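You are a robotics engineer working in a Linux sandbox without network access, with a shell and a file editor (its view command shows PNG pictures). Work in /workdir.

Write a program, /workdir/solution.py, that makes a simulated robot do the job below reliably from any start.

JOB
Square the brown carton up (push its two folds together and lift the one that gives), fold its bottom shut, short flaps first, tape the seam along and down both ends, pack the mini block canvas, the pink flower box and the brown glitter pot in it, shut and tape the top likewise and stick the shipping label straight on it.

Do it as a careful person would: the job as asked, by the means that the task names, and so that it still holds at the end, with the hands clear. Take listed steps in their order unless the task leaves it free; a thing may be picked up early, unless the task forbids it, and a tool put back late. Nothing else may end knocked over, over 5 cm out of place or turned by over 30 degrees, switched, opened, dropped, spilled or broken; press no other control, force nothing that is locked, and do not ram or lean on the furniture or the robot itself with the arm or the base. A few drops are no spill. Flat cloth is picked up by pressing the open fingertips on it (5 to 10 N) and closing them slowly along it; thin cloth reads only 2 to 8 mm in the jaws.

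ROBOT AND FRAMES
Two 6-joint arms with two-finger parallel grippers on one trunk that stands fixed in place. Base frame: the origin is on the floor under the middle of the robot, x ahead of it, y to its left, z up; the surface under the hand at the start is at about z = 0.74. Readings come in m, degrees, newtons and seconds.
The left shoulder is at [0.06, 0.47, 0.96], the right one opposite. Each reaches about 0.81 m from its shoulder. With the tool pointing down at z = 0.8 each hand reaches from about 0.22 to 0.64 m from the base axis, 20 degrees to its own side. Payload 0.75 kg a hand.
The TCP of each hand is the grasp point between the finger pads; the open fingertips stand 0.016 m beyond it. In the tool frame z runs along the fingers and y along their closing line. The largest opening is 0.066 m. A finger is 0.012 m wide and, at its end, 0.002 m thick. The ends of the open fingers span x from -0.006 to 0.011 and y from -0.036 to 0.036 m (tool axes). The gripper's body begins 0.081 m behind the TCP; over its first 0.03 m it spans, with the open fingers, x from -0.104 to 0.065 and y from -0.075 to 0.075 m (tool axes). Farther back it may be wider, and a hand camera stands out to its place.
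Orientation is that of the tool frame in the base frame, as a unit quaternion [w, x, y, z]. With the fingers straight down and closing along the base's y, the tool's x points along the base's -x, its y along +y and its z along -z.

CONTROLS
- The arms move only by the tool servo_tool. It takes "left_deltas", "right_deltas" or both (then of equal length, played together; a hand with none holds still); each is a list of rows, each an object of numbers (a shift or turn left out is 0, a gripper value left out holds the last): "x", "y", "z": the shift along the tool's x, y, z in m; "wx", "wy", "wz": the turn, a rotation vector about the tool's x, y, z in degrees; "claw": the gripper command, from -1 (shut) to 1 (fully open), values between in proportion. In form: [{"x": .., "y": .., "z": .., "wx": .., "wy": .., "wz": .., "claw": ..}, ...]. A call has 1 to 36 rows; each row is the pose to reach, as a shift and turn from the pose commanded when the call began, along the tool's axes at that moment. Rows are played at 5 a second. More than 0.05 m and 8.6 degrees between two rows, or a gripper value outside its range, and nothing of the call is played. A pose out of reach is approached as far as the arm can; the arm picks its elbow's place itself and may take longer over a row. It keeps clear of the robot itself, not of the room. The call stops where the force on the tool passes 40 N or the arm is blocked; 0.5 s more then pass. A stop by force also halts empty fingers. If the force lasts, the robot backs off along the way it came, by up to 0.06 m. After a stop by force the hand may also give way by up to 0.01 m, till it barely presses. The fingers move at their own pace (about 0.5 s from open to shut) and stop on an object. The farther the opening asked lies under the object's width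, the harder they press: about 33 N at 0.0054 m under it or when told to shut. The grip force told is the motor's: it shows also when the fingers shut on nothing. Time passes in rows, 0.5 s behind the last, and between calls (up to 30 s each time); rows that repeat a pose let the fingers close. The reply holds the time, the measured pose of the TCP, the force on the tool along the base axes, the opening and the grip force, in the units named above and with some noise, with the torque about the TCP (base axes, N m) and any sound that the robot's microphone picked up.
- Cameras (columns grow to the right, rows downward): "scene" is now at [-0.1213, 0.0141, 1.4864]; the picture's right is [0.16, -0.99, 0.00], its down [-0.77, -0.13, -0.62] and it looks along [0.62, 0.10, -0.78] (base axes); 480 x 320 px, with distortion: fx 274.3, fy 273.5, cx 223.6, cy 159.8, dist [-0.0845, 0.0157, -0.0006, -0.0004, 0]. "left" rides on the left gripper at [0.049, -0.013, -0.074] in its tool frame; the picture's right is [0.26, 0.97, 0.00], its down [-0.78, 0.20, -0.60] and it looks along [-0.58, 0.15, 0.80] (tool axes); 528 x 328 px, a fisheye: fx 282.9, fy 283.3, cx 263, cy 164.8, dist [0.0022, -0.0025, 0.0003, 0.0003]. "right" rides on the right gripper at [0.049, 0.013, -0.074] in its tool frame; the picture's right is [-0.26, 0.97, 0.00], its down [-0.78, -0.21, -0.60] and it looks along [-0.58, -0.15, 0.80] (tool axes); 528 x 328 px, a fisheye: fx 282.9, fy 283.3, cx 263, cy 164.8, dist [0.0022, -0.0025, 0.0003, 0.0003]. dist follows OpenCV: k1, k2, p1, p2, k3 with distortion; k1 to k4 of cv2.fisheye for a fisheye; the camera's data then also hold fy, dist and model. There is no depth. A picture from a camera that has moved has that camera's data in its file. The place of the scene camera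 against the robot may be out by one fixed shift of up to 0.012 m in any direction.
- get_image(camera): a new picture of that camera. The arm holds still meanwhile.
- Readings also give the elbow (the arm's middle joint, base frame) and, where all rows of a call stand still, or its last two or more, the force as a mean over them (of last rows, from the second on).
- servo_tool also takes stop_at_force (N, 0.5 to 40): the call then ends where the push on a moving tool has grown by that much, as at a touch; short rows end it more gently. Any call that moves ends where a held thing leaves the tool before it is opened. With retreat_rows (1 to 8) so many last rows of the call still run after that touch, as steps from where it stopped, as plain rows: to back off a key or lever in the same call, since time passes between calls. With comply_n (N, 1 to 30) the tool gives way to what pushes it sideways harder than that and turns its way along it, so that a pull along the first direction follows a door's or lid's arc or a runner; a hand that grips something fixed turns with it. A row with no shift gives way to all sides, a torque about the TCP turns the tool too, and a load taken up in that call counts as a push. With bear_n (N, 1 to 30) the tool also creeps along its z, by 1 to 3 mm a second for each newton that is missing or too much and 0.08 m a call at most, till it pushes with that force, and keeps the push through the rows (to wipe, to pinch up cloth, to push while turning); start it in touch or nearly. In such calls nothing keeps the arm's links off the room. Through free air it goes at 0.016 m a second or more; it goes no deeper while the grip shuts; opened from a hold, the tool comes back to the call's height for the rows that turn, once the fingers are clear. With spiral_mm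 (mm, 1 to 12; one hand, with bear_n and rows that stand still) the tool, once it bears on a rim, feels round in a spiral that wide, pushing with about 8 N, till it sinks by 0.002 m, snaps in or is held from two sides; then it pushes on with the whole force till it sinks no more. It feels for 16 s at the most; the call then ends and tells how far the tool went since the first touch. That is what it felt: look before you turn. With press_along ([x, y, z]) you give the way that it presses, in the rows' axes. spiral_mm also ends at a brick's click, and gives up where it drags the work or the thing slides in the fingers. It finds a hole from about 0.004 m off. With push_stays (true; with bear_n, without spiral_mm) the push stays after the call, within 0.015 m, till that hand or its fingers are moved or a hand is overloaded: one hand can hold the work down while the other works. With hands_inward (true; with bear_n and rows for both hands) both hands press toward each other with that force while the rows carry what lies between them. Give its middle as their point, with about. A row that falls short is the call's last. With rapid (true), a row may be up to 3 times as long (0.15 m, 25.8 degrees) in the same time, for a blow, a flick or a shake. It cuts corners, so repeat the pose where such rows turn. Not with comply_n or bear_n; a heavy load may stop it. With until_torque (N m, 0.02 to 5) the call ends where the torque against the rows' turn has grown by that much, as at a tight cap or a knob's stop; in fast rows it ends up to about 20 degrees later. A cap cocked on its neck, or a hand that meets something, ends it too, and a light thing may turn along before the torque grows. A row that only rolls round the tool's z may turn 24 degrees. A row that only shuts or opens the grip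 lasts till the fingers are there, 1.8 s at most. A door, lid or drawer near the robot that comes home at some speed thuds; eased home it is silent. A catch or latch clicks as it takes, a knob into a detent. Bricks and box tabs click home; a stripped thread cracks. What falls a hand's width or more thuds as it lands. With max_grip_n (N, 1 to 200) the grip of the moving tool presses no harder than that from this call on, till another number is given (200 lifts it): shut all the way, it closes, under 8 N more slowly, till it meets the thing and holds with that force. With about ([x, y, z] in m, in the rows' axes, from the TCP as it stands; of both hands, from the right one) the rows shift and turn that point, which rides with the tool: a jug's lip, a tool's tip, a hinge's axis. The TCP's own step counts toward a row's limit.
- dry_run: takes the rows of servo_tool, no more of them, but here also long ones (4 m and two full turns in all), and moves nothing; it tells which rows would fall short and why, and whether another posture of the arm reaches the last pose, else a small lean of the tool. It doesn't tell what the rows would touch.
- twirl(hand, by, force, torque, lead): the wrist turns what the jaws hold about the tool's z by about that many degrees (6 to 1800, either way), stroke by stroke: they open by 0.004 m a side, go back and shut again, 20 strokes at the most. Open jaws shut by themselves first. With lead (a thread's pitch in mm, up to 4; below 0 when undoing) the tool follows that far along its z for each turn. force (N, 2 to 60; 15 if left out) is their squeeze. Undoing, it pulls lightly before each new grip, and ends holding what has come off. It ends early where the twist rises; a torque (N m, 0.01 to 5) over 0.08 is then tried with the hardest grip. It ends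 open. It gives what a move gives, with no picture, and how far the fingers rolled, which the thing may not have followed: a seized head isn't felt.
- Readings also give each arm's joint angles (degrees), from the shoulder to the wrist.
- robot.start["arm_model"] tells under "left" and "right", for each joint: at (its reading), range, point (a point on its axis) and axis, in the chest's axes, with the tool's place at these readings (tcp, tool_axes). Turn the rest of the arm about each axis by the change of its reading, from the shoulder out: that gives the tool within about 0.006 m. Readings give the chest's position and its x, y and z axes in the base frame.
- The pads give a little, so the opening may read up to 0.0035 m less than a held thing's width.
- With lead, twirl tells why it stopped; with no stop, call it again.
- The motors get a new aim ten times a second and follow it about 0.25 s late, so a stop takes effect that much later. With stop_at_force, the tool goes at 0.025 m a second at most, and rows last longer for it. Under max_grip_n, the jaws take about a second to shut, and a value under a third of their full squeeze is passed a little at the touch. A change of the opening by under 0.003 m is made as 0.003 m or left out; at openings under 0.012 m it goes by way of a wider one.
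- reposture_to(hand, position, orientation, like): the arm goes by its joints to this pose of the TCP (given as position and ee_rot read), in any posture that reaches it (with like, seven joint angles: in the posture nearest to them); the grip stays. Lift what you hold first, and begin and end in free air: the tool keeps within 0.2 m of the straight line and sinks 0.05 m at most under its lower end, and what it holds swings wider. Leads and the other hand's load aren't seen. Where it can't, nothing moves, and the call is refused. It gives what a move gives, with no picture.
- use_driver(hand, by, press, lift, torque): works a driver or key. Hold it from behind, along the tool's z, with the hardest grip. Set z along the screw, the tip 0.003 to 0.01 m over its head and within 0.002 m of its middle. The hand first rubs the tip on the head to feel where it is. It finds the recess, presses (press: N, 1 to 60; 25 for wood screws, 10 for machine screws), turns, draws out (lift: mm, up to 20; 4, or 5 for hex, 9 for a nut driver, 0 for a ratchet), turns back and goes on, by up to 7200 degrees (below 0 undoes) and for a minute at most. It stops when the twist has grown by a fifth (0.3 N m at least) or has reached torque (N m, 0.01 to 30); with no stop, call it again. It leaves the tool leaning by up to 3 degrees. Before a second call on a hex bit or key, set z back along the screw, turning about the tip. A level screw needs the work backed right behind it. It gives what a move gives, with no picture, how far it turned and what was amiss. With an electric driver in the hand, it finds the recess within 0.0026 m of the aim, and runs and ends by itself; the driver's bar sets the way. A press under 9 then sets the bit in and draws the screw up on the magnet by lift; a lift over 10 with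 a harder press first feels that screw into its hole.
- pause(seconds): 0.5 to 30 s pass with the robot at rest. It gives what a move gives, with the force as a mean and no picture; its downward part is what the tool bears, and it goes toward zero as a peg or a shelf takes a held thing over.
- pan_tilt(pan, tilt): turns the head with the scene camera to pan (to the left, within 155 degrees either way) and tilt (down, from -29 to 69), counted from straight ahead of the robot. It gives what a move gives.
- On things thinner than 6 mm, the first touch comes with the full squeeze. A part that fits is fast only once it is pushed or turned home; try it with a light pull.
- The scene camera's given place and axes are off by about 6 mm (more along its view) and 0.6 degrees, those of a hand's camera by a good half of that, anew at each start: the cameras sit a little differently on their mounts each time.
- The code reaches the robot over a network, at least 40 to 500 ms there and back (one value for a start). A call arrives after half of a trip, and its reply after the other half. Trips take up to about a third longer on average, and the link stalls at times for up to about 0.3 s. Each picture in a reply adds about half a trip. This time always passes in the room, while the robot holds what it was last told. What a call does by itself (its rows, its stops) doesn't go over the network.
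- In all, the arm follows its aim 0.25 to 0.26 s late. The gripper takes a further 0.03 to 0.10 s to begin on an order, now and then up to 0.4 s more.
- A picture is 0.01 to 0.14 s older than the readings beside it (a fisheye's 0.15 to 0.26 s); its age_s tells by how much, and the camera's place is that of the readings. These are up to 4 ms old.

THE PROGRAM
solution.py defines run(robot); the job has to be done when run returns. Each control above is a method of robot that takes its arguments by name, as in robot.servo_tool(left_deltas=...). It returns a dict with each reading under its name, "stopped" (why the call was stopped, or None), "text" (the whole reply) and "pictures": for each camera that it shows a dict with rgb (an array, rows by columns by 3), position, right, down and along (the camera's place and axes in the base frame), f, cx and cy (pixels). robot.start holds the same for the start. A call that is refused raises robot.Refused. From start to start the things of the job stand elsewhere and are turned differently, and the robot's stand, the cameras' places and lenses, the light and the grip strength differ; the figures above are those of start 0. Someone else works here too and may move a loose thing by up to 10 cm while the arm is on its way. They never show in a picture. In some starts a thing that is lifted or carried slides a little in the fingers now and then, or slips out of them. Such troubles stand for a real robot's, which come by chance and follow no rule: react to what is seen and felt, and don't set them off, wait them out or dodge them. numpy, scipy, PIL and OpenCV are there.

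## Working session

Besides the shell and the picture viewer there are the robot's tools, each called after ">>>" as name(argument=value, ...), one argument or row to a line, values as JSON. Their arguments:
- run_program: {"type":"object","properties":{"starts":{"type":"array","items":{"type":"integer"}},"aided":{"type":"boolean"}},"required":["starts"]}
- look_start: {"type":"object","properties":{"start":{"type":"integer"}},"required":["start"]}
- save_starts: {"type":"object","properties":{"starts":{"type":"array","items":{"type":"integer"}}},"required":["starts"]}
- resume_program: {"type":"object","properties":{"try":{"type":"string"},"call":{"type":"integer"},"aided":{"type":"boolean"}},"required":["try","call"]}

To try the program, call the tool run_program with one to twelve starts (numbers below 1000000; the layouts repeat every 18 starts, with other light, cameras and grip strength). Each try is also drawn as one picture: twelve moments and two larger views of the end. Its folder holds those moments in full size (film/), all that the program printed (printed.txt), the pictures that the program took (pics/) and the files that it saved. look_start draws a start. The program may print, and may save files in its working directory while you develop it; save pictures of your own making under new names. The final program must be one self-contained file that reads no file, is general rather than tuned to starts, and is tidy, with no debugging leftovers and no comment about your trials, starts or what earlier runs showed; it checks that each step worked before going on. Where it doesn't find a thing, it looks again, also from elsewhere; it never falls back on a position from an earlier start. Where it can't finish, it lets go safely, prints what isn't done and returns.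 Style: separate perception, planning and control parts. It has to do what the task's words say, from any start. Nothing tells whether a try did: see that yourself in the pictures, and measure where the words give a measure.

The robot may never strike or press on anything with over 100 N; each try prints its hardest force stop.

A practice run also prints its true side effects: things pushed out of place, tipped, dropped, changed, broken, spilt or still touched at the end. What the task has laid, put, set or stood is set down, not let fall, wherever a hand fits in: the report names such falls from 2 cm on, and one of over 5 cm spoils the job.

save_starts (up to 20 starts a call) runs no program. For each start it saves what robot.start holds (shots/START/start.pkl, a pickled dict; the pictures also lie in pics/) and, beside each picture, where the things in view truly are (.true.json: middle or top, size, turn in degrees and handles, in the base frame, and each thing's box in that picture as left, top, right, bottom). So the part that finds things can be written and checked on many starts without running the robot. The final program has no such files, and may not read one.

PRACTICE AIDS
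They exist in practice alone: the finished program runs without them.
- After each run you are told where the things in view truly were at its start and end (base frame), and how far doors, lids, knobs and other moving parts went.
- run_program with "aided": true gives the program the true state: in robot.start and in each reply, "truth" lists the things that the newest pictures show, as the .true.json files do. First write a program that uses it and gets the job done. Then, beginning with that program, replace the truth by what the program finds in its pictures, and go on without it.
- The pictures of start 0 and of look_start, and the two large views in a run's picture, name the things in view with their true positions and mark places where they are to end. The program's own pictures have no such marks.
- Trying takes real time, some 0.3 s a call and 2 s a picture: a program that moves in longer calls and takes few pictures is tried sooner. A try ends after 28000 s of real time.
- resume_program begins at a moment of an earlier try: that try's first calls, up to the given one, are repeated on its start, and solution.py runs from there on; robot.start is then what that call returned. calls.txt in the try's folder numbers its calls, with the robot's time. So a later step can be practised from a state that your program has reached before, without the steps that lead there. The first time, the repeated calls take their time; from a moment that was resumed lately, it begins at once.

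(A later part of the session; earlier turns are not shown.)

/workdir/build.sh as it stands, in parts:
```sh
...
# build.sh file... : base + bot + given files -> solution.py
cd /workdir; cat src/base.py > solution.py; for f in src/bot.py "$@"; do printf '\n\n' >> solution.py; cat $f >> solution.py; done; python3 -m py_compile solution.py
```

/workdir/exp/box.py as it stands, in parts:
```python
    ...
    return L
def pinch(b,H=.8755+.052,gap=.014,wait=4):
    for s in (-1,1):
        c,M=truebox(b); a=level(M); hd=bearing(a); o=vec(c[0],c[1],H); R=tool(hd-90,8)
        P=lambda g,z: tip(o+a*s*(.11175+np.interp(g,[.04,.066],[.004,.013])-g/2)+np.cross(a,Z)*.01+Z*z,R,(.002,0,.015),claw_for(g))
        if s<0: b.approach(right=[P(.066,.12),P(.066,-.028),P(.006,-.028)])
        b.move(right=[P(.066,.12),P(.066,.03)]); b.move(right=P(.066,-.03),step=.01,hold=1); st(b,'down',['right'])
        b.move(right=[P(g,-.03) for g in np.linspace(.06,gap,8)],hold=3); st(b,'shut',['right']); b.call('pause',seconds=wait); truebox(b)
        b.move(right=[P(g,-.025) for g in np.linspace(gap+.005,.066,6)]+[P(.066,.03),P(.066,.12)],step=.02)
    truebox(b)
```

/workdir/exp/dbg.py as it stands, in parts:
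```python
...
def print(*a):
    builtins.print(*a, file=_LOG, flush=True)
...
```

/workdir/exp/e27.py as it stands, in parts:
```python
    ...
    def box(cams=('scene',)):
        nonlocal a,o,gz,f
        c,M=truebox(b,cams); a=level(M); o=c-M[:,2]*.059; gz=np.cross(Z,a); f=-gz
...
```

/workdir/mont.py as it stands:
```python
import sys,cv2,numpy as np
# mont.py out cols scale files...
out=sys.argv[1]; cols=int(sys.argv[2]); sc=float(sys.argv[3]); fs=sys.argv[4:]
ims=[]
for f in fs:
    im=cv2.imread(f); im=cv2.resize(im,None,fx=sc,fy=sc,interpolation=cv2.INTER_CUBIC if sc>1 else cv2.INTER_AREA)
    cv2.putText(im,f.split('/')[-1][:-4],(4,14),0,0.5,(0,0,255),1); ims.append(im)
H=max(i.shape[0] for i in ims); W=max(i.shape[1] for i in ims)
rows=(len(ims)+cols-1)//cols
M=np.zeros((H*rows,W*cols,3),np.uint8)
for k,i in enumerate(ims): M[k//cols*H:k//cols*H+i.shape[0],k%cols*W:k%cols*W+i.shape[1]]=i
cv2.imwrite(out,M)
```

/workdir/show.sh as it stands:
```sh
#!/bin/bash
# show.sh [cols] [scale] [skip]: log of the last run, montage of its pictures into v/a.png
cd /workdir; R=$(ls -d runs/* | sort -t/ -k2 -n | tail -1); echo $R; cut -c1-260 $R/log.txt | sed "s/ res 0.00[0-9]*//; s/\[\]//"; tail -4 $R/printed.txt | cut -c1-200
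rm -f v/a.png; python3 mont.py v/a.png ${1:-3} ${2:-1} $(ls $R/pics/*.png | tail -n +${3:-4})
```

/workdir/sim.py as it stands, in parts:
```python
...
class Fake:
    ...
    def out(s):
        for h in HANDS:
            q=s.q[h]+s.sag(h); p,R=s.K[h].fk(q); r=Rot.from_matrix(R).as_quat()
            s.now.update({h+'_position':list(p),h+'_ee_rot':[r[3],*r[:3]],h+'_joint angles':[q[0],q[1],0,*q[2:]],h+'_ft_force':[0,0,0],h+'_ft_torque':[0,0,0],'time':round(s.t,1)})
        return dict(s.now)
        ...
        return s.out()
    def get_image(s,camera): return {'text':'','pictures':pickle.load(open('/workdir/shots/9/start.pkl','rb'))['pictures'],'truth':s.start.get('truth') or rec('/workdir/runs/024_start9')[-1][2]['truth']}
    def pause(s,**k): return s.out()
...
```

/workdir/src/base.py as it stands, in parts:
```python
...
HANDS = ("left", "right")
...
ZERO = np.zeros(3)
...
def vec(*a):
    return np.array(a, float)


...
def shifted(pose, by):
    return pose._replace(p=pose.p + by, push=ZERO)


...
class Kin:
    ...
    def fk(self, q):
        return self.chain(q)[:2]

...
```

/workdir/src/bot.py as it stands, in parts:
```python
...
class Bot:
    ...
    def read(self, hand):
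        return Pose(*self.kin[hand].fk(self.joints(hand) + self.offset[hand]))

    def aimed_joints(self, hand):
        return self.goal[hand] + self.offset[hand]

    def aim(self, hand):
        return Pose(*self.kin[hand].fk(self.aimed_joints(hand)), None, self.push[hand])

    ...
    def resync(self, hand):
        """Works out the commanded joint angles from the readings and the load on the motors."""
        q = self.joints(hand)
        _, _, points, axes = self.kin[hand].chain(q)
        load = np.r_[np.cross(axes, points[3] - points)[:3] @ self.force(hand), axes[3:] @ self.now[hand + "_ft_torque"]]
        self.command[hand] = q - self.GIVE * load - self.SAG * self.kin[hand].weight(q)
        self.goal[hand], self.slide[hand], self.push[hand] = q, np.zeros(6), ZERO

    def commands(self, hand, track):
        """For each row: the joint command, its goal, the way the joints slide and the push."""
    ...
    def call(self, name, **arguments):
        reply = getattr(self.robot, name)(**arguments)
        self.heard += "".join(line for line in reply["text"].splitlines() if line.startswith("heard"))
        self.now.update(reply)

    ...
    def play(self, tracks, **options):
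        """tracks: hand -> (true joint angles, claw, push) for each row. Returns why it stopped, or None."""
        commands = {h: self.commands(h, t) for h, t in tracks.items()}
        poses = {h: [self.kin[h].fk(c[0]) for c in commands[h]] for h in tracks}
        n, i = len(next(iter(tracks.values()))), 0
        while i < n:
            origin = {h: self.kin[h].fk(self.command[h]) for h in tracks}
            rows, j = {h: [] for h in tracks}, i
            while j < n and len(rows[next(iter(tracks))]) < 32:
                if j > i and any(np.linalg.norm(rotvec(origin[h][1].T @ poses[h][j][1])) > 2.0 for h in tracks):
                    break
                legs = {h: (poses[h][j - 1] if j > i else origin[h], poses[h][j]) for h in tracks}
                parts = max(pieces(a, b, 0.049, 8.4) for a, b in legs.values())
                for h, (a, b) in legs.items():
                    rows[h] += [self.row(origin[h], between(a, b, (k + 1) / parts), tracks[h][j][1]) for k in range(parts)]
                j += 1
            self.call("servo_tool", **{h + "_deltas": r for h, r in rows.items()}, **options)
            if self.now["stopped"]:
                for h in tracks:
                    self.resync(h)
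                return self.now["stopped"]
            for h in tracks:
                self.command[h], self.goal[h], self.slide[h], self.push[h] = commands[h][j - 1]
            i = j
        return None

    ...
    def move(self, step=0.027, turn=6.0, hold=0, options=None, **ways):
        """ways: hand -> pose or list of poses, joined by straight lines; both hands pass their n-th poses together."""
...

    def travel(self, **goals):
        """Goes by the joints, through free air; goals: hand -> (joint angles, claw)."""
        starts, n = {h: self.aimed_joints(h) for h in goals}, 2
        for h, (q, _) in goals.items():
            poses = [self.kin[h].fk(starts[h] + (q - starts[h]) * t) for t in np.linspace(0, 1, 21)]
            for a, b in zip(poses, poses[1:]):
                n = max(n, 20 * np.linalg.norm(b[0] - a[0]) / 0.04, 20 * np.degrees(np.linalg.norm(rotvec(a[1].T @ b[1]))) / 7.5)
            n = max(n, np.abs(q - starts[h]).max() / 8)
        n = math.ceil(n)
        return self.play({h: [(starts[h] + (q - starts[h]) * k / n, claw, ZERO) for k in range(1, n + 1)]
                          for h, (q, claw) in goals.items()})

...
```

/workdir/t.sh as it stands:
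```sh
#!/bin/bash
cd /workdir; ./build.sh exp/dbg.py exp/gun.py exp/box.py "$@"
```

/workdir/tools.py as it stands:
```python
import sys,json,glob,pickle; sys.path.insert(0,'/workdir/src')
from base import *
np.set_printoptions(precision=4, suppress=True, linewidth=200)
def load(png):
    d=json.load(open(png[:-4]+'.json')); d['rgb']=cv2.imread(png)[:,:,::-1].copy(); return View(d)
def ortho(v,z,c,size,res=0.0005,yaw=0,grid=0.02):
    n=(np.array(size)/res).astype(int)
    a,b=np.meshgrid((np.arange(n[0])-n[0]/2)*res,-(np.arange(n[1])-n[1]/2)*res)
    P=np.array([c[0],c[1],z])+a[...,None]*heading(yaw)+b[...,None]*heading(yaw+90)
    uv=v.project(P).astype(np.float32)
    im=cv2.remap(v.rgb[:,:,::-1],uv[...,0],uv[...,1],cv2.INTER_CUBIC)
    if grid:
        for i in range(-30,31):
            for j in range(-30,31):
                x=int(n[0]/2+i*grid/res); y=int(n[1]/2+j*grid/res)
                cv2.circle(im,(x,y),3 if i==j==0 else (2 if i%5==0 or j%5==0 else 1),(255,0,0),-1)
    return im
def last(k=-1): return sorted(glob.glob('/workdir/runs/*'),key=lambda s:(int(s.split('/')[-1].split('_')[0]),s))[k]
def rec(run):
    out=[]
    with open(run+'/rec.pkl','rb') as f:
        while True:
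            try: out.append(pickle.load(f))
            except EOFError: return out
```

View /workdir/v/a.png

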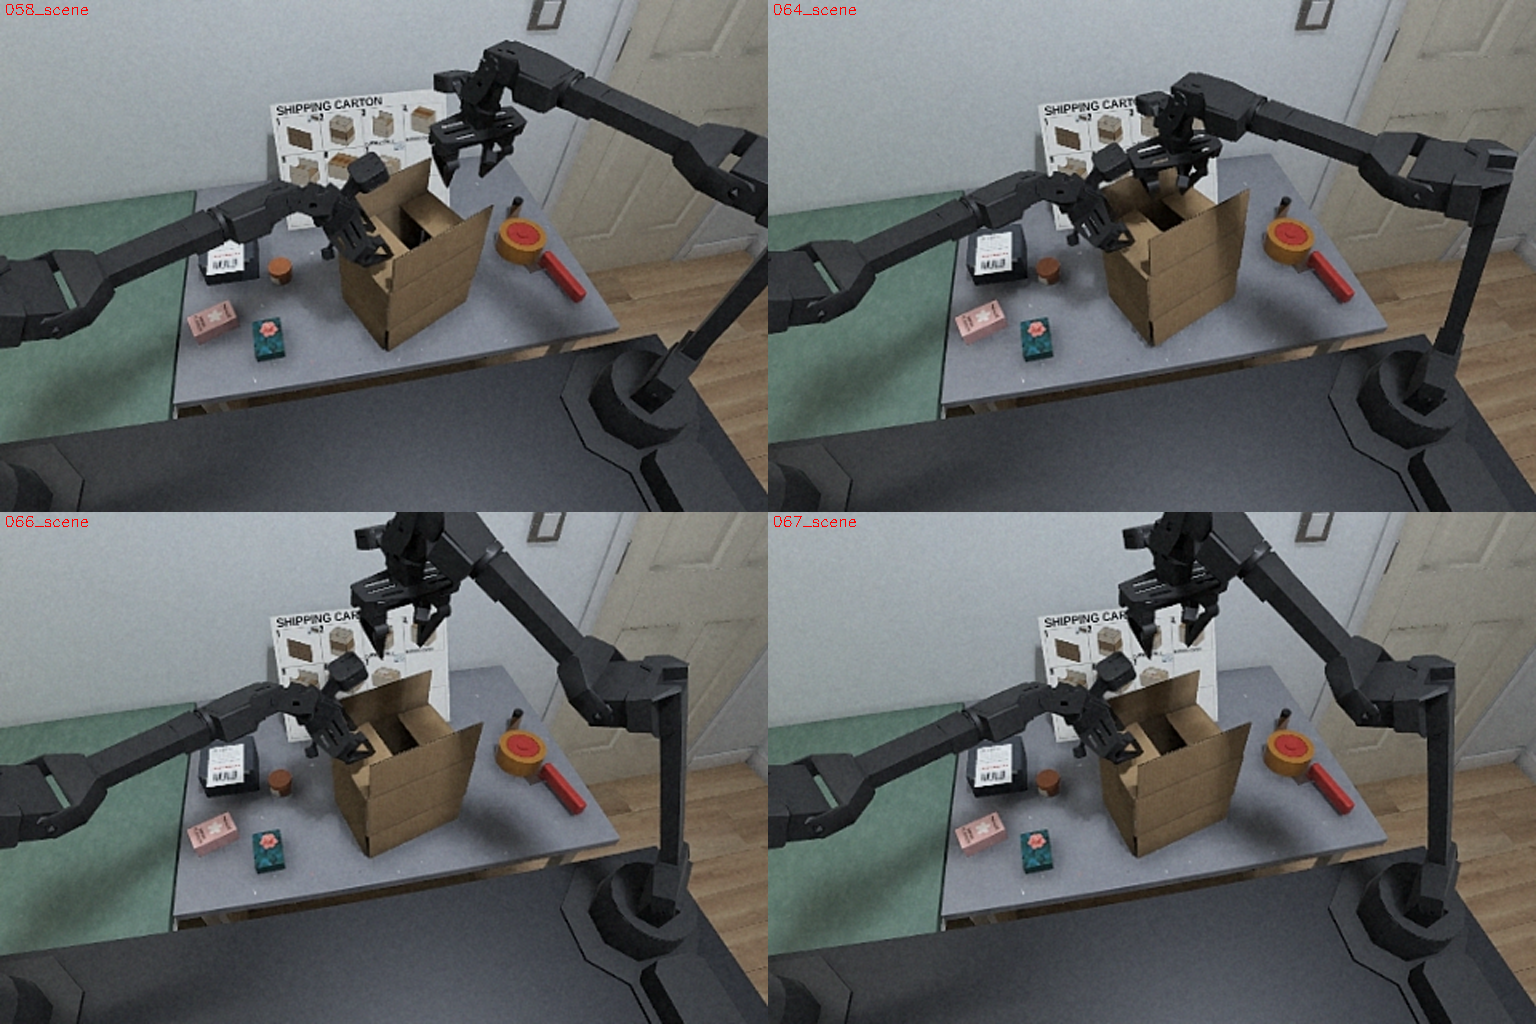

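```bash
cd /workdir && cat exp/e16.py; cut -c1-230 runs/034_start9/log.txt | sed "s/ res 0.00[0-9]*//; s/\[\]//" | head -20; grep -n -A3 "down" runs/050_start9/log.txt | cut -c1-230 | sed -n 5,20p; python3 - <<'E'
from PIL import Image
im=Image.open('runs/051_start9/pics/056_scene.png').crop((170,20,370,240)).resize((1000,1100),Image.BICUBIC); im.save('v/a.png')
E
```

```text
def run(robot):
    b=mkbot(robot); robot=b.robot
    c,M=truebox(b); a=unit(M[:,0]*vec(1,1,0)); f=np.cross(a,Z); hd=math.degrees(math.atan2(a[1],a[0]))
    H=.8755+.052; o=vec(c[0],c[1],H)
    b.move(**{h:(b.aim(h)[0]+a*SIDE[h]*(.15 if h=='left' else .02)+Z*.06,b.aim(h)[1]) for h in HANDS})
    for s,wait in ((-1,0),(1,10)):
        R=tool(hd-90,8)
        P=lambda g,z: (*tip(o+a*s*(.11175+.005-g/2)+f*.01+Z*z,R,(.002,0,.015)),claw(g) if g>.006 else -1)
        b.approach(claw=1,right=[P(.066,.10),P(.066,-.028),P(.006,-.028)]); st(b,'appr',['right'])
        b.move(right=P(.066,.03)); b.move(right=P(.066,-.03),step=.01,hold=2); st(b,'down',['right']); truebox(b)
        b.move(right=[P(g,-.03) for g in np.linspace(.06,.03,5)],hold=2); st(b,'half',['right']); truebox(b)
        b.move(right=[P(g,-.03) for g in np.linspace(.024,.006,4)],hold=3); st(b,'shut',['right']); truebox(b); print(b.now['right_finger_force'])
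        if wait: b.call('pause',seconds=wait)
        b.move(right=[P(g,-.025) for g in np.linspace(.015,.066,6)]+[P(.066,.03)],step=.015); st(b,'open',['right']); truebox(b)
        b.move(right=P(.066,.10))
    box [ 0.408 -0.168  0.876] a [-0.301  0.954  0.001] u [ 0.     0.001 -1.   ]  bBf=-0 btf=0 bw=89 fBf=1 lBf=82 ltf=0 lw=91 rBf=76 rtf=-0 rw=91 
[appr] t=117.2 n=3 | r p[ 0.442 -0.246  1.039] e[-1. -1. -4.] r[-0.4  0.4 -0. ] F[ 1.6  0.6 -4.3] g0.0658
[down] t=120.8 n=5 | r p[ 0.442 -0.246  0.911] e[-1. -0. -2.] r[-0.   0.3  0.3] F[0.5 0.8 4.8] g0.0658
    box [ 0.407 -0.168  0.876] a [-0.302  0.953 -0.001] u [ 0.    -0.001 -1.   ]  bBf=-0 btf=0 bw=89 fBf=1 ftf=0 lBf=82 lw=91 rBf=120 rtf=-0 rw=91 
[half] t=123.7 n=7 | r p[ 0.446 -0.263  0.911] e[-2. -0. -1.] r[-0.2  0.3 -0.1] F[ 7.4  5.  -1.7] g0.029
    box [ 0.404 -0.172  0.876] a [-0.315  0.949 -0.001] u [ 0.001 -0.    -1.   ]  bBf=-0 btf=1 bw=92 fBf=1 ftf=0 lBf=82 lw=88 rBf=143 rtf=-0 rw=88 
[shut] t=126.1 n=9 | r p[ 0.45  -0.275  0.911] e[-1. -1. -2.] r[-0.2  0.5  0.1] F[10.3  4.9  0.1] g0.0072
    box [ 0.402 -0.175  0.876] a [-0.333  0.943 -0.001] u [ 0.002 -0.001 -1.   ]  bBf=-0 btf=1 bw=92 fBf=1 ftf=0 lBf=82 lw=88 rBf=172 rtf=-0 rw=88 
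20.3
[open] t=129.1 n=11 | r p[ 0.44  -0.248  0.969] e[-2. -2. -4.] r[-0.5  0.5  0. ] F[ 2.   1.  -5.7] g0.066
    box [ 0.401 -0.176  0.876] a [-0.326  0.945 -0.001] u [ 0.002 -0.    -1.   ]  bBf=-0 btf=1 bw=92 fBf=1 ftf=0 lBf=82 lw=88 rBf=95 rtf=-0 rw=88 
[appr] t=132.3 n=14 | r p[ 0.39  -0.084  1.038] e[-2.  2. -4.] r[-0.2  0.7  0.5] F[ -9.6 -11.2  -6.4] g0.066
[down] t=135.9 n=16 | r p[ 0.389 -0.088  0.91 ] e[-3. -2. -3.] r[-0.4  0.3  0.2] F[1.7 1.7 5.4] g0.066
    box [ 0.401 -0.176  0.876] a [-0.326  0.945  0.001] u [-0.002  0.    -1.   ]  bBf=-0 btf=1 bw=92 fBf=1 ftf=0 lBf=123 ltf=0 lw=88 rBf=94 rw=88 
[half] t=138.3 n=18 | r p[ 0.387 -0.073  0.909] e[ 0. -5. -4.] r[-0.8  0.3 -0.1] F[ -6.1 -10.7   0. ] g0.0304
    box [ 0.4   -0.171  0.876] a [-0.313  0.95   0.001] u [-0.002  0.001 -1.   ]  bBf=-0 btf=1 bw=92 fBf=1 ftf=0 lBf=143 ltf=0 lw=88 rBf=94 rw=88 
[shut] t=140.7 n=20 | r p[ 0.383 -0.062  0.909] e[ 0. -6. -4.] r[-0.5  0.3 -0.2] F[ -7.1 -11.2   0.5] g0.0072
    box [ 0.4   -0.171  0.876] a [-0.312  0.95   0.001] u [-0.002  0.001 -1.   ]  bBf=-0 btf=1 bw=92 fBf=1 ftf=0 lBf=172 ltf=0 lw=88 rBf=94 rw=88 
26.4
[open] t=154.3 n=23 | r p[ 0.391 -0.088  0.97 ] e[-1. -2. -3.] r[-0.3  0.4  0. ] F[ 0.8  2.4 -4.9] g0.066
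--
27:[down] t=85.1 n=41 STOP=stopped in row 7 (right hand): the force on the tool passed its limit at 41 N (the reading | r p[ 0.423 -0.257  0.944] e[0. 0. 0.] r[0. 0. 0.] F[-4.5 -1.7  1.8] g0.0658 
28-[shut] t=88.2 n=42 | r p[ 0.431 -0.284  0.944] e[12.  5. 31.] r[ 1.9 -4.9  1. ] F[ 7.5  3.2 29.3] g0.0145 
29-    box [ 0.395 -0.183  0.88 ] a [-0.267  0.963  0.039] u [-0.013  0.037 -0.999] res 0.0024  bBf=0 btf=7 bw=92 fBf=1 ftf=-0 lBf=80 ltf=-0 lw=88 rBf=99 []
30-    box [ 0.385 -0.188  0.876] a [-0.264  0.965  0.001] u [-0.002  0.001 -1.   ] res 0.0023  bBf=0 btf=1 bw=92 fBf=1 ftf=2 lBf=80 ltf=-0 lw=88 rBf=79 []
31:[down] t=102.0 n=48 | r p[ 0.37  -0.103  0.916] e[-3.  3.  3.] r[ 0.2 -0.4  0.6] F[0.6 2.2 6. ] g0.066 
32-[shut] t=104.9 n=49 | r p[ 0.366 -0.082  0.914] e[ 0. -2.  1.] r[-0.1 -0.5  0.3] F[-4.1 -9.3  0.7] g0.013 
33-    box [ 0.387 -0.187  0.876] a [-0.268  0.964  0.001] u [-0.003  0.    -1.   ] res 0.0027  bBf=0 btf=1 bw=92 fBf=1 ftf=1 lBf=162 ltf=-0 lw=88 rBf=79 []
34-    box [ 0.386 -0.185  0.876] a [-0.264  0.964  0.   ] u [-0.002 -0.    -1.   ] res 0.0023  bBf=0 btf=1 bw=92 fBf=1 ftf=1 lBf=101 ltf=-0 lw=88 rBf=79 []
```

View /workdir/v/a.png

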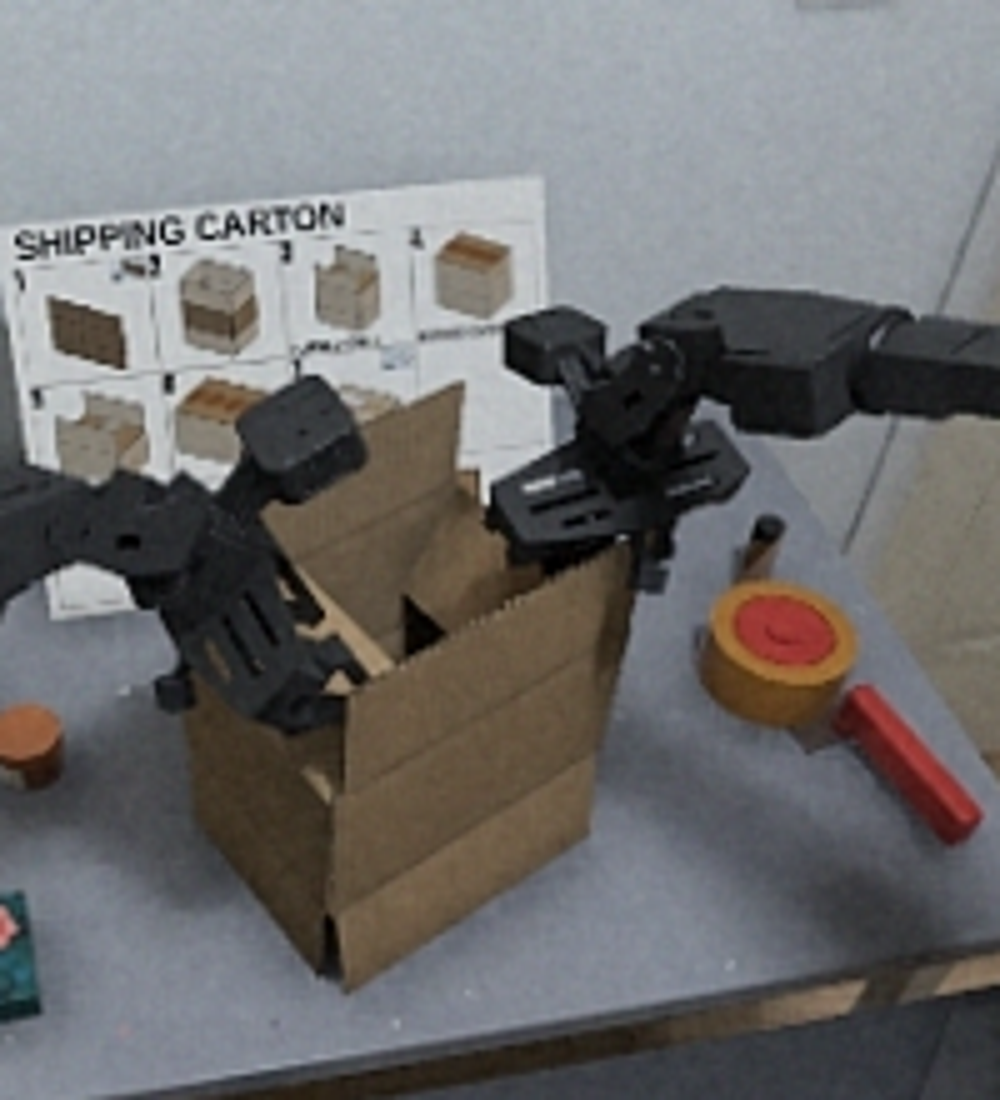

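```bash
cd /workdir && python3 - <<'E'
from tools import *
for R,rng in (('runs/051_start9',range(2,7)),('runs/050_start9',range(39,44)),('runs/034_start9',range(3,8))):
    r=[x for x in rec(R) if x[0]!='note']
    for i in rng:
        n,k,o=r[i]
        if n=='servo_tool': print(R,i,o['right_position'],o['right_ft_force'],o['right_ft_torque'],o['right_joint angles'], (o['stopped'] or '')[:200])
E
```

```text
runs/051_start9 2 [0.4122, -0.2753, 1.064] [3.5, 1.7, -3.3] [-0.01, -0.23, -0.04] [29.5, 4.0, 0.0, 84.6, -1.2, 85.0, 19.2] 
runs/051_start9 3 [0.411, -0.2756, 0.9724] [0.6, 0.0, 4.1] [-0.03, 0.16, 0.0] [29.5, 6.1, 0.0, 99.5, -1.2, 68.3, 20.0] 
runs/051_start9 4 [0.4234, -0.2694, 0.9398] [0.0, 1.1, 33.3] [-1.0, -0.15, 0.11] [29.8, 7.8, 0.0, 104.4, -2.2, 57.0, 18.8] 
runs/051_start9 5 [0.4277, -0.2857, 0.9394] [5.9, 3.5, 26.0] [-0.44, -0.02, 0.24] [27.2, 7.1, 0.0, 105.4, -1.3, 56.4, 16.8] 
runs/050_start9 39 [0.4074, -0.2614, 1.0621] [1.6, 0.6, -4.4] [-0.02, -0.21, 0.0] [31.9, 4.6, 0.0, 84.2, -1.8, 85.0, 21.0] 
runs/050_start9 40 [0.4076, -0.2626, 0.9728] [1.2, -0.2, 3.8] [-0.05, 0.17, -0.03] [31.4, 6.8, 0.0, 98.6, -1.3, 68.6, 21.1] 
runs/050_start9 41 [0.4222, -0.2595, 0.9443] [-4.5, -1.7, 1.8] [-0.13, -0.22, 0.02] [31.5, 7.9, 0.0, 103.3, -3.3, 57.6, 21.8] stopped in row 7 (right hand): the force on the tool passed its limit at 41 N (the readings are from after the stop); the commanded pose is now the measured one
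runs/050_start9 42 [0.4305, -0.2859, 0.9442] [7.5, 3.2, 29.3] [-0.38, 0.11, 0.07] [27.1, 6.7, 0.0, 105.0, -1.7, 56.4, 16.7] 
runs/034_start9 3 [0.44, -0.2481, 1.0396] [1.6, 0.6, -4.3] [0.04, -0.25, 0.0] [30.7, 11.7, 0.0, 79.0, -0.9, 83.3, 16.1] 
runs/034_start9 4 [0.4402, -0.2475, 0.9692] [2.3, 0.4, 4.7] [0.02, 0.22, 0.0] [30.7, 13.5, 0.0, 90.1, -0.8, 70.4, 16.4] 
runs/034_start9 5 [0.441, -0.2479, 0.9113] [0.5, 0.8, 4.8] [-0.04, 0.26, 0.0] [30.6, 16.9, 0.0, 96.7, -0.9, 60.1, 16.6] 
runs/034_start9 7 [0.4452, -0.2649, 0.9117] [7.4, 5.0, -1.7] [0.04, -0.17, -0.01] [28.3, 16.0, 0.0, 97.9, -0.7, 59.7, 14.7] 
```

>>> resume_program(
  try="050_start9",
  call=37,
  aided=true,
)

```text
start 9: the program crashed; ended at 204 s after 76 calls; force stops 1, the hardest at 40 N; side effects: none; picture: runs/052_start9/film.png
truly, at the start (base frame, m): brown carton middle [0.435, -0.09, 0.742], turned -90.0 degrees; mini block canvas middle [0.35, 0.1, 0.757], turned -87.0 degrees; brown carton inside top [0.385, -0.09, 0.823], turned -90.0 degrees; pink flower box middle [0.408, 0.21, 0.757], turned -159.0 degrees; brown glitter pot middle [0.517, 0.065, 0.76], turned 143.0 degrees; shipping label middle [0.545, 0.175, 0.815], turned -90.0 degrees; label feeder middle [0.571, 0.175, 0.777], turned -90.0 degrees; brown carton left bottom flap middle [0.343, -0.06, 0.748], turned to 0.0 degrees (shut 90.0, open 0.0); brown carton back bottom flap middle [0.339, -0.25, 0.751], turned to 0.0 degrees (shut 90.0, open 0.0); brown carton front bottom flap middle [0.339, -0.09, 0.742], turned to 0.0 degrees (shut 90.0, open 0.0); brown carton left wall middle [0.435, -0.06, 0.748], turned to 2.0 degrees (shut 90.0, open 0.0); brown carton back wall middle [0.435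, -0.25, 0.751], turned to 178.0 degrees (shut 90.0, open 0.0); brown carton left top flap middle [0.527, -0.06, 0.748], turned to 0.0 degrees (shut 90.0, open 0.0); brown carton front top flap middle [0.531, -0.09, 0.742], turned to 0.0 degrees (shut 90.0, open 0.0); brown carton back top flap middle [0.531, -0.25, 0.751], turned to 0.0 degrees (shut 90.0, open 0.0)
truly, at the end (base frame, m): brown carton middle [0.367, -0.191, 0.876], turned -75.0 degrees; mini block canvas middle [0.35, 0.1, 0.757], turned -87.0 degrees; brown carton inside top [0.446, -0.17, 0.926], turned -75.0 degrees; pink flower box middle [0.408, 0.21, 0.757], turned -159.0 degrees; brown glitter pot middle [0.517, 0.065, 0.76], turned 143.0 degrees; shipping label middle [0.545, 0.175, 0.815], turned -90.0 degrees; brown carton left bottom flap middle [0.427, -0.104, 0.924], turned to 96.1 degrees (shut 90.0, open 0.0); brown carton left wall middle [0.418, -0.065, 0.876], turned to 87.6 degrees (shut 90.0, open 0.0); brown carton front bottom flap middle [0.368, -0.19, 0.973], turned to 1.5 degrees (shut 90.0, open 0.0); brown carton back bottom flap middle [0.527, -0.155, 0.973], turned to 0.0 degrees (shut 90.0, open 0.0); brown carton back wall middle [0.527, -0.155, 0.876], turned to 92.4 degrees (shut 90.0, open 0.0); brown carton right bottom flap middle [0.467, -0.241, 0.926], turned to 93.0 degrees (shut 90.0, open 0.0); brown carton left top flap middle [0.418, -0.065, 0.784], turned to -0.0 degrees (shut 90.0, open 0.0); brown carton right wall middle [0.476, -0.281, 0.876], turned to 87.6 degrees (shut 90.0, open 0.0); brown carton front top flap middle [0.367, -0.191, 0.78], turned to -0.3 degrees (shut 90.0, open 0.0); brown carton right top flap middle [0.475, -0.281, 0.784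], turned to 0.0 degrees (shut 90.0, open 0.0)
truly, parts that move: brown carton left bottom flap turns from 90 (shut) to 0 (open) degrees: 0 at the start, 0 to 163 on the way, 96.1 at the end; brown carton back bottom flap turns from 90 (shut) to 0 (open) degrees: 0 at the start, 0 to 0 on the way, 0 at the end; brown carton front bottom flap turns from 90 (shut) to 0 (open) degrees: 0 at the start, 0 to 1.5 on the way, 1.5 at the end; brown carton left wall turns from 90 (shut) to 0 (open) degrees: 2 at the start, 2 to 89.8 on the way, 87.6 at the end; brown carton back wall turns from 90 (shut) to 0 (open) degrees: 178 at the start, 90.2 to 178 on the way, 92.4 at the end; brown carton left top flap turns from 90 (shut) to 0 (open) degrees: 0 at the start, 0 to 0 on the way, -0 at the end; brown carton front top flap turns from 90 (shut) to 0 (open) degrees: 0 at the start, -0.3 to 1 on the way, -0.3 at the end; brown carton back top flap turns from 90 (shut) to 0 (open) degrees: 0 at the start, 0 to 0.6 on the way, 0.6 at the end
Traceback (most recent call last):
  File "solution.py", line 663, in run
    takegun(b)
    ~~~~~~~^^^
  File "solution.py", line 489, in takegun
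    raise Exception('no gun')
Exception: no gun
```

```bash
cd /workdir && ./show.sh 4 1 20
```

```text
runs/052_start9
    box [ 0.384 -0.186  0.876] a [-0.239  0.971  0.   ] u [-0. -0. -1.]  bBf=0 bw=90 fBf=1 ftf=1 lBf=80 ltf=-0 lw=90 rBf=79 rtf=0 rw=90 
[down] t=85.3 n=4 | r p[ 0.414 -0.272  0.913] e[-1.  0.  0.] r[0.1 0.1 0.3] F[0.7 0.5 5.4] g0.066 
[shut] t=88.2 n=5 STOP=stopped in row 9 (right hand): the held thing left the tool; the commanded pose is now the | r p[ 0.419 -0.288  0.913] e[0. 0. 0.] r[0. 0. 0.] F[1.5 0.4 0.5] g0.0143 
    box [ 0.381 -0.188  0.876] a [-0.265  0.964 -0.001] u [ 0.002 -0.001 -1.   ]  bBf=0 btf=0 bw=92 fBf=1 ftf=1 lBf=80 lw=88 rBf=160 rtf=0 rw=88 
    box [ 0.382 -0.191  0.876] a [-0.262  0.965 -0.001] u [ 0.001 -0.001 -1.   ]  bBf=0 btf=0 bw=92 fBf=1 lBf=80 ltf=-0 lw=88 rBf=93 rtf=0 rw=88 
[down] t=101.9 n=11 | r p[ 0.368 -0.097  0.915] e[1. 3. 2.] r[ 0.4 -0.1 -0.1] F[1.1 0.1 6.9] g0.066 
[shut] t=104.6 n=12 STOP=stopped in row 9 (right hand): the held thing left the tool; the commanded pose is now the | r p[ 0.366 -0.085  0.913] e[0. 0. 0.] r[0. 0. 0.] F[-4.9 -5.8 -1.5] g0.0127 
    box [ 0.382 -0.191  0.876] a [-0.259  0.966  0.001] u [-0.002  0.001 -1.   ]  bBf=0 btf=1 bw=92 fBf=1 ftf=1 lBf=163 ltf=-0 lw=88 rBf=93 rw=88 
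    box [ 0.381 -0.192  0.876] a [-0.27   0.963  0.001] u [-0.002  0.    -1.   ]  bBf=0 btf=1 bw=92 fBf=1 ftf=1 lBf=96 ltf=-0 lw=88 rBf=93 rw=88 
    box [ 0.381 -0.192  0.876] a [-0.27   0.963  0.001] u [-0.002  0.    -1.   ]  bBf=0 btf=1 bw=92 fBf=1 ftf=1 lBf=96 ltf=-0 lw=88 rBf=93 rw=88 
[appr] t=115.8 n=18 | l p[ 0.468 -0.031  1.074] e[ 8.  3. 42.] r[-6.1  0.3  3.5] F[-10.5   8.5  -1.2] g0.0 | r p[ 0.246 -0.2    1.063] e[ 3. -0.  1.] r[-0.8  0.4 -0.1] F[2.3 8.2 1.6] g0.0655 
[ready] t=117.3 n=19 | l p[ 0.482 -0.127  1.053] e[ 8. -4. 50.] r[-6.1  0.6  2.7] F[-14.7  15.5  -3.1] g0.0 | r p[ 0.26  -0.197  1.002] e[ 3. -1. -0.] r[-0.5  0.4 -0.2] F[-0.6  0.4  3.5] g0.0655 
[45] t=120.9 n=20 | l p[ 0.397 -0.163  1.028] e[-13. -21.  43.] r[-4.8  1.3  0.3] F[ 14.4 -19.6  -0.1] g0.0 | r p[ 0.329 -0.182  0.983] e[ 4. -6. -6.] r[-1.   0.5 -0.8] F[-3.9 -5.4  0. ] g0.0655 
    box [ 0.426 -0.177  0.877] a [-0.239  0.971  0.001] u [-0.004  0.    -1.   ]  bBf=0 bw=92 fBf=1 ftf=1 lBf=96 ltf=-0 lw=88 rBf=93 rtf=0 rw=88 
[90] t=124.1 n=22 | l p[ 0.394 -0.162  0.999] e[  3. -15.  51.] r[-5.7  2.4  2.5] F[-1.   2.7 10.5] g0.0 | r p[ 0.347 -0.175  0.946] e[ 0. -5. -9.] r[-1.2  0.8 -0.8] F[-1.1  0.6  3.9] g0.0655 
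    box [ 0.445 -0.173  0.876] a [-0.245  0.97   0.001] u [-0.     0.001 -1.   ]  bBf=0 bw=92 fBf=1 ftf=-0 lBf=96 ltf=-0 lw=88 rBf=93 rtf=0 rw=88 
[rel] t=127.9 n=24 | l p[ 0.435 -0.142  1.048] e[13. -3. 53.] r[-6.1  0.1  3.5] F[-12.9  14.4  -1.9] g0.0 | r p[ 0.312 -0.184  0.992] e[ 2. -4. -4.] r[-0.7  0.4 -0.4] F[ 3.3  5.  -3.6] g0.0655 
    box [ 0.447 -0.173  0.876] a [-0.245  0.969  0.001] u [-0.001  0.001 -1.   ]  bBf=0 bw=92 fBf=2 ftf=-0 lBf=96 ltf=-0 lw=88 rBf=93 rtf=0 rw=88 
    box [ 0.447 -0.173  0.876] a [-0.245  0.969  0.001] u [-0.001  0.001 -1.   ]  bBf=0 bw=92 fBf=2 ftf=-0 lBf=96 ltf=-0 lw=88 rBf=93 rtf=0 rw=88 
[pressed] t=135.4 n=30 | l p[ 0.428 -0.104  0.954] e[ 1. -8.  5.] r[-2.   3.2  1.9] F[ 2.2 -1.9  5.3] g0.066 
    box [ 0.447 -0.173  0.876] a [-0.245  0.969  0.001] u [-0.001  0.001 -1.   ]  bBf=0 bw=92 fBf=2 ftf=-0 lBf=96 ltf=-0 lw=88 rBf=93 rtf=0 rw=88 
[lift] t=145.4 n=38 | r p[ 0.428 -0.453  1.11 ] e[  7.  82. 250.] r[ -7.6 -28.2  -1.5] F[ 0.6 -0.4 -6.1] g0.0 
   in hand [177.   7. 331.]
[lift] t=161.6 n=49 | r p[ 0.427 -0.452  1.116] e[  5.  83. 256.] r[ -7.3 -27.8  -1.7] F[ 1.6 -1.1 -5.8] g0.0 
   in hand [176.  10. 338.]
[lift] t=178.5 n=60 | r p[ 0.425 -0.454  1.117] e[  4.  81. 257.] r[ -7.3 -27.7  -1.6] F[ 1.  -1.6 -5.4] g0.0 
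   in hand [174.   8. 339.]
[lift] t=195.4 n=71 | r p[ 0.427 -0.453  1.116] e[  6.  82. 255.] r[ -7.1 -27.6  -1.7] F[ 2.2 -0.4 -5.3] g0.0 
   in hand [176.  10. 337.]
    ~~~~~~~^^^
  File "solution.py", line 489, in takegun
    raise Exception('no gun')
Exception: no gun
```

```bash
cd /workdir && python3 - <<'E'
from tools import *
r=[x for x in rec('runs/052_start9') if x[0]!='note']
for i,(n,k,o) in enumerate(r[:40]):
    ex=[l for l in o.get('text','').split('\n') if not l.startswith(('left','right','chest','head','time','truth'))]
    if n=='servo_tool' and i>14: print(i,[ (a[0],len(v)) for a,v in k.items() if 'delt' in a],o['left_position'],o['right_position'],[e[:260] for e in ex])
E
```

```text
15 [('r', 14)] [0.353, -0.0478, 1.0952] [0.3701, -0.1167, 0.99] ['stops so far: 1, the hardest at 40 N', 'stopped in row 14 (right hand): the force on the tool passed its limit at 40 N (the readings are from after the stop) (hand on the other arm); the commanded pose is now the measured one']
18 [('l', 7), ('r', 7)] [0.4612, -0.038, 1.0662] [0.2469, -0.2044, 1.0627] ['stops so far: 1, the hardest at 40 N']
19 [('l', 4), ('r', 4)] [0.4754, -0.1325, 1.0429] [0.2624, -0.2011, 1.0017] ['stops so far: 1, the hardest at 40 N']
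20 [('l', 14), ('r', 14)] [0.3882, -0.1682, 1.0197] [0.3324, -0.1876, 0.9826] ['stops so far: 1, the hardest at 40 N']
22 [('l', 11), ('r', 11)] [0.3844, -0.1681, 0.9909] [0.3511, -0.1807, 0.9457] ['stops so far: 1, the hardest at 40 N']
24 [('l', 14), ('r', 14)] [0.427, -0.1476, 1.0392] [0.3154, -0.1894, 0.9916] ['stops so far: 1, the hardest at 40 N']
26 [('r', 6), ('l', 6)] [0.4341, -0.0851, 1.1167] [0.2906, -0.2963, 1.0734] ['stops so far: 1, the hardest at 40 N']
28 [('l', 3)] [0.4319, -0.0995, 1.0908] [0.2903, -0.2963, 1.0732] ['stops so far: 1, the hardest at 40 N']
29 [('l', 2)] [0.4272, -0.1073, 1.0475] [0.2903, -0.2963, 1.0732] ['stops so far: 1, the hardest at 40 N']
30 [('l', 10)] [0.4207, -0.1102, 0.9466] [0.2903, -0.2963, 1.0732] ['stops so far: 1, the hardest at 40 N']
32 [('r', 15)] [0.4206, -0.1102, 0.9465] [0.4681, -0.4671, 1.0148] ['stops so far: 1, the hardest at 40 N']
35 [('r', 4)] [0.4206, -0.1102, 0.9465] [0.4686, -0.4668, 1.0113] ['stops so far: 1, the hardest at 40 N']
36 [('r', 6)] [0.4206, -0.1102, 0.9465] [0.4693, -0.4668, 1.0079] ['stops so far: 1, the hardest at 40 N']
37 [('r', 4)] [0.4206, -0.1102, 0.9465] [0.4694, -0.4661, 1.0071] ['stops so far: 1, the hardest at 40 N']
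38 [('r', 7)] [0.4206, -0.1102, 0.9465] [0.4282, -0.4576, 1.109] ['stops so far: 1, the hardest at 40 N']
```

```bash
cd /workdir && python3 - <<'E'
from tools import *
R=rec('runs/052_start9')
i=0
for j,(n,k,o) in enumerate(R):
    if n!='note': i+=1
    if 25<i<41:
        if n=='servo_tool': print(i-1,o['time'],o['right_joint angles'],o['right_ft_force'],o['right_ft_torque'], len(o['text']))
        if n=='note' and o[1]=='right': print('   cmd',o[2].round(1))
print([x for x in R if x[0]!='note'][32][2]['text'][:1500])
E
```

```text
26 130.1 [55.4, -35.8, 0.0, 129.4, -33.2, 56.3, 54.8] [1.2, 1.9, -4.3] [0.14, -0.17, 0.11] 917
   cmd [ 55.8 -36.6 129.  -33.5  56.1  55.4]
28 131.6 [55.4, -35.8, 0.0, 129.4, -33.1, 56.4, 54.7] [1.4, 2.6, -3.1] [0.13, -0.16, 0.11] 849
29 132.7 [55.4, -35.8, 0.0, 129.4, -33.1, 56.4, 54.7] [0.1, 1.1, -3.5] [0.13, -0.2, 0.13] 848
30 135.4 [55.4, -35.8, 0.0, 129.4, -33.1, 56.4, 54.7] [-0.3, 1.8, -3.5] [0.12, -0.18, 0.16] 927
32 138.6 [1.1, -15.8, 0.0, 135.8, -86.6, 1.5, 78.7] [1.1, 1.1, 0.9] [-0.01, 0.03, -0.24] 1007
   cmd [ -22.4   -7.   138.6 -131.8  -22.9  111.2]
35 140.2 [1.1, -15.3, 0.0, 135.8, -88.3, 1.4, 80.1] [-1.4, 0.5, 0.9] [-0.08, -0.02, -0.19] 1005
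   cmd [-19.4  12.7 138.5 -75.6 -15.1  54.3]
36 141.1 [1.1, -14.8, 0.0, 135.8, -89.4, 1.4, 80.9] [-3.5, -0.3, -0.2] [0.07, 0.0, -0.04] 1007
   cmd [-19.4  23.7 138.2 -47.8 -20.4  25. ]
37 142.9 [1.0, -14.7, 0.0, 135.8, -89.2, 0.9, 80.7] [-3.7, 2.1, 0.2] [-0.21, -0.03, -0.15] 925
   cmd [-19.4  23.7 138.2 -47.8 -20.4  25. ]
38 145.4 [4.8, -31.0, 0.0, 129.3, -14.7, 21.0, 6.9] [0.6, -0.4, -6.1] [-0.04, -0.21, 0.05] 851
   cmd [ -19.4    1.3  136.5 -113.4  -16.5   94. ]
time: 138.6
left_position: [0.4206, -0.1102, 0.9465]
left_ee_rot: [0.357, 0.547, 0.699, -0.291]
left_ft_force: [1.7, -0.8, 3.2]
left_ft_torque: [0.26, 0.13, -0.31]
left_finger_gap: 0.066
left_finger_force: 0.0
left_joint angles: [52.3, 41.5, 0.0, 64.7, 44.8, 29.3, -54.8]
left_elbow: [0.2089, 0.2771, 1.1451]
right_position: [0.4681, -0.4671, 1.0148]
right_ee_rot: [0.498, -0.062, 0.864, -0.041]
right_ft_force: [1.1, 1.1, 0.9]
right_ft_torque: [-0.01, 0.03, -0.24]
right_finger_gap: 0.0526
right_finger_force: 0.0
right_joint angles: [1.1, -15.8, 0.0, 135.8, -86.6, 1.5, 78.7]
right_elbow: [0.036, -0.4701, 1.265]
right hand out of reach, approached as far as the arm can: row 11 (row 11: the arm can't take that pose from this posture; short by 0.015 m and 2.0 degrees)
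right joints allow a turn about the tool's z of: [190.0, -340.0]
chest position: [-0.0, -0.0002, 0.9601]
chest axes: [[1.0, 0.0, 0.0], [0.0, 1.0, 0.0], [0.0, 0.0, 1.0]]
head pan, tilt: [-10.0, 48.0]
stops so far: 1, the hardest at 40 N
```

```bash
cd /workdir && python3 - <<'E'
s=open('src/bot.py').read()
s=s.replace("""            if self.now["stopped"]:
                for h in tracks:
                    self.resync(h)
                return self.now["stopped"]
""","""            if "out of reach" in self.now["text"]:
                self.now["stopped"] = self.now["stopped"] or "a row fell short"
            if self.now["stopped"]:
                for h in HANDS if "other arm" in self.now["stopped"] else tracks:
                    self.resync(h)
                return self.now["stopped"]
""")
s=s.replace("""        starts, n = {h: self.aimed_joints(h) for h in goals}, 2
        for h, (q, _) in goals.items():
""","""        for h, (q, _) in goals.items():
            start = self.aimed_joints(h)
            if (q[4] * start[4] < 0 or min(abs(q[4]), abs(start[4])) < 10) and abs(q[3] - start[3]) > 15:
                self.reposture(h, q)
        starts, n = {h: self.aimed_joints(h) for h in goals}, 1
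        for h, (q, _) in goals.items():
""")
s=s.replace("""    def travel(self, **goals):""","""    def reposture(self, hand, q):
        planned = self.commands(hand, [(q, None, ZERO)])[0]
        p, R = self.kin[hand].fk(planned[0])
        x, y, z, w = Rot.from_matrix(R).as_quat()
        like = np.insert(planned[0], 2, 0.0)
        self.call("reposture_to", hand=hand, position=p.tolist(), orientation=[w, x, y, z], like=like.tolist())
        if self.now["stopped"]:
            self.resync(hand)
        else:
            self.command[hand], self.goal[hand], self.slide[hand], self.push[hand] = planned

    def travel(self, **goals):""")
open('src/bot.py','w').write(s)
s=open('sim.py').read()
s=s.replace("    def get_image(","""    def reposture_to(s,hand,position,orientation,like):
        s.q[hand]=np.array(like)[[0,1,3,4,5,6]]; s.pose[hand]=s.K[hand].fk(s.q[hand]); s.t+=3; return s.out()
    def get_image(""")
open('sim.py','w').write(s)
s=open('exp/box.py').read()
s=s.replace("def pinch(b,H=.8755+.052,gap=.014,wait=4):\n","def pinch(b,H=.8755+.052,gap=.011,wait=3):\n    b.move(left=shifted(b.aim('left'),vec(-.03,.14,0)))\n")
open('exp/box.py','w').write(s)
E
./t.sh exp/e27.py; python3 sim.py runs/050_start9 37 2>&1 | tail -3
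```

```text
WARN left [ 0.424 -0.107  0.971] [ 45.  64.  18.  51.  74. -70.] [ 47.  52.  40.  52.  62. -75.] -2
ok 125 s
```

>>> resume_program(
  try="050_start9",
  call=37,
  aided=true,
)

```text
start 9: the program crashed; ended at 157 s after 50 calls; force stops 0; side effects: order carton back bottom is still touched; order carton front bottom is still touched; tape gun is still touched; picture: runs/053_start9/film.png
truly, at the start (base frame, m): brown carton middle [0.435, -0.09, 0.742], turned -90.0 degrees; mini block canvas middle [0.35, 0.1, 0.757], turned -87.0 degrees; brown carton inside top [0.385, -0.09, 0.823], turned -90.0 degrees; pink flower box middle [0.408, 0.21, 0.757], turned -159.0 degrees; brown glitter pot middle [0.517, 0.065, 0.76], turned 143.0 degrees; shipping label middle [0.545, 0.175, 0.815], turned -90.0 degrees; label feeder middle [0.571, 0.175, 0.777], turned -90.0 degrees; brown carton left bottom flap middle [0.343, -0.06, 0.748], turned to 0.0 degrees (shut 90.0, open 0.0); brown carton back bottom flap middle [0.339, -0.25, 0.751], turned to 0.0 degrees (shut 90.0, open 0.0); brown carton front bottom flap middle [0.339, -0.09, 0.742], turned to 0.0 degrees (shut 90.0, open 0.0); brown carton left wall middle [0.435, -0.06, 0.748], turned to 2.0 degrees (shut 90.0, open 0.0); brown carton back wall middle [0.435, -0.25, 0.751], turned to 178.0 degrees (shut 90.0, open 0.0); brown carton left top flap middle [0.527, -0.06, 0.748], turned to 0.0 degrees (shut 90.0, open 0.0); brown carton front top flap middle [0.531, -0.09, 0.742], turned to 0.0 degrees (shut 90.0, open 0.0); brown carton back top flap middle [0.531, -0.25, 0.751], turned to 0.0 degrees (shut 90.0, open 0.0)
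truly, at the end (base frame, m): brown carton middle [0.299, -0.206, 0.876], turned -73.0 degrees; mini block canvas middle [0.35, 0.1, 0.757], turned -87.0 degrees; brown carton inside top [0.377, -0.182, 0.926], turned -73.0 degrees; pink flower box middle [0.408, 0.21, 0.757], turned -159.0 degrees; brown glitter pot middle [0.517, 0.065, 0.76], turned 143.0 degrees; shipping label middle [0.545, 0.175, 0.815], turned -90.0 degrees; brown carton left bottom flap middle [0.355, -0.115, 0.922], turned to 98.3 degrees (shut 90.0, open 0.0); red tape gun middle [0.449, -0.537, 0.87], turned 9.0 degrees; brown carton front bottom flap middle [0.337, -0.194, 0.936], turned to 84.2 degrees (shut 90.0, open 0.0); brown carton back bottom flap middle [0.417, -0.172, 0.935], turned to 85.7 degrees (shut 90.0, open 0.0); brown carton left wall middle [0.344, -0.076, 0.876], turned to 88.9 degrees (shut 90.0, open 0.0); brown carton back wall middle [0.456, -0.16, 0.876], turned to 91.1 degrees (shut 90.0, open 0.0); brown carton right bottom flap middle [0.399, -0.251, 0.924], turned to 96.2 degrees (shut 90.0, open 0.0); brown carton left top flap middle [0.344, -0.076, 0.784], turned to -0.0 degrees (shut 90.0, open 0.0); brown carton right wall middle [0.411, -0.29, 0.876], turned to 88.9 degrees (shut 90.0, open 0.0); brown carton front top flap middle [0.3, -0.206, 0.78], turned to 1.2 degrees (shut 90.0, open 0.0)
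truly, parts that move: brown carton left bottom flap turns from 90 (shut) to 0 (open) degrees: 0 at the start, 0 to 168.6 on the way, 98.3 at the end; brown carton back bottom flap turns from 90 (shut) to 0 (open) degrees: 0 at the start, 0 to 90.8 on the way, 85.7 at the end; brown carton front bottom flap turns from 90 (shut) to 0 (open) degrees: 0 at the start, 0 to 90.7 on the way, 84.2 at the end; brown carton left wall turns from 90 (shut) to 0 (open) degrees: 2 at the start, 2 to 90.2 on the way, 88.9 at the end; brown carton back wall turns from 90 (shut) to 0 (open) degrees: 178 at the start, 89.8 to 178 on the way, 91.1 at the end; brown carton left top flap turns from 90 (shut) to 0 (open) degrees: 0 at the start, 0 to 0 on the way, -0 at the end; brown carton front top flap turns from 90 (shut) to 0 (open) degrees: 0 at the start, -0.3 to 1.2 on the way, 1.2 at the end; brown carton back top flap turns from 90 (shut) to 0 (open) degrees: 0 at the start, 0 to 2.7 on the way, 2.7 at the end
Traceback (most recent call last):
  File "solution.py", line 682, in run
    tape(b)
    ~~~~^^^
  File "solution.py", line 651, in tape
    b.approach(right=[P(-.15,.05,80),P(-.15,-.05,82),P(-.1255,.022,80),P(.09,.012,55),P(.135,0,42)]); F=gunframe(b)
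    ~~~~~~~~~~^^^^^^^^^^^^^^^^^^^^^^^^^^^^^^^^^^^^^^^^^^^^^^^^^^^^^^^^^^^^^^^^^^^^^^^^^^^^^^^^^^^^^^
  File "solution.py", line 399, in approach
    raise Unreachable(f"the {h} hand cannot go its way from {np.round(poses[0][0], 3)} ({margin:.0f})")
<run_path>.Unreachable: the right hand cannot go its way from [ 0.431 -0.327  1.177] (-2)
```

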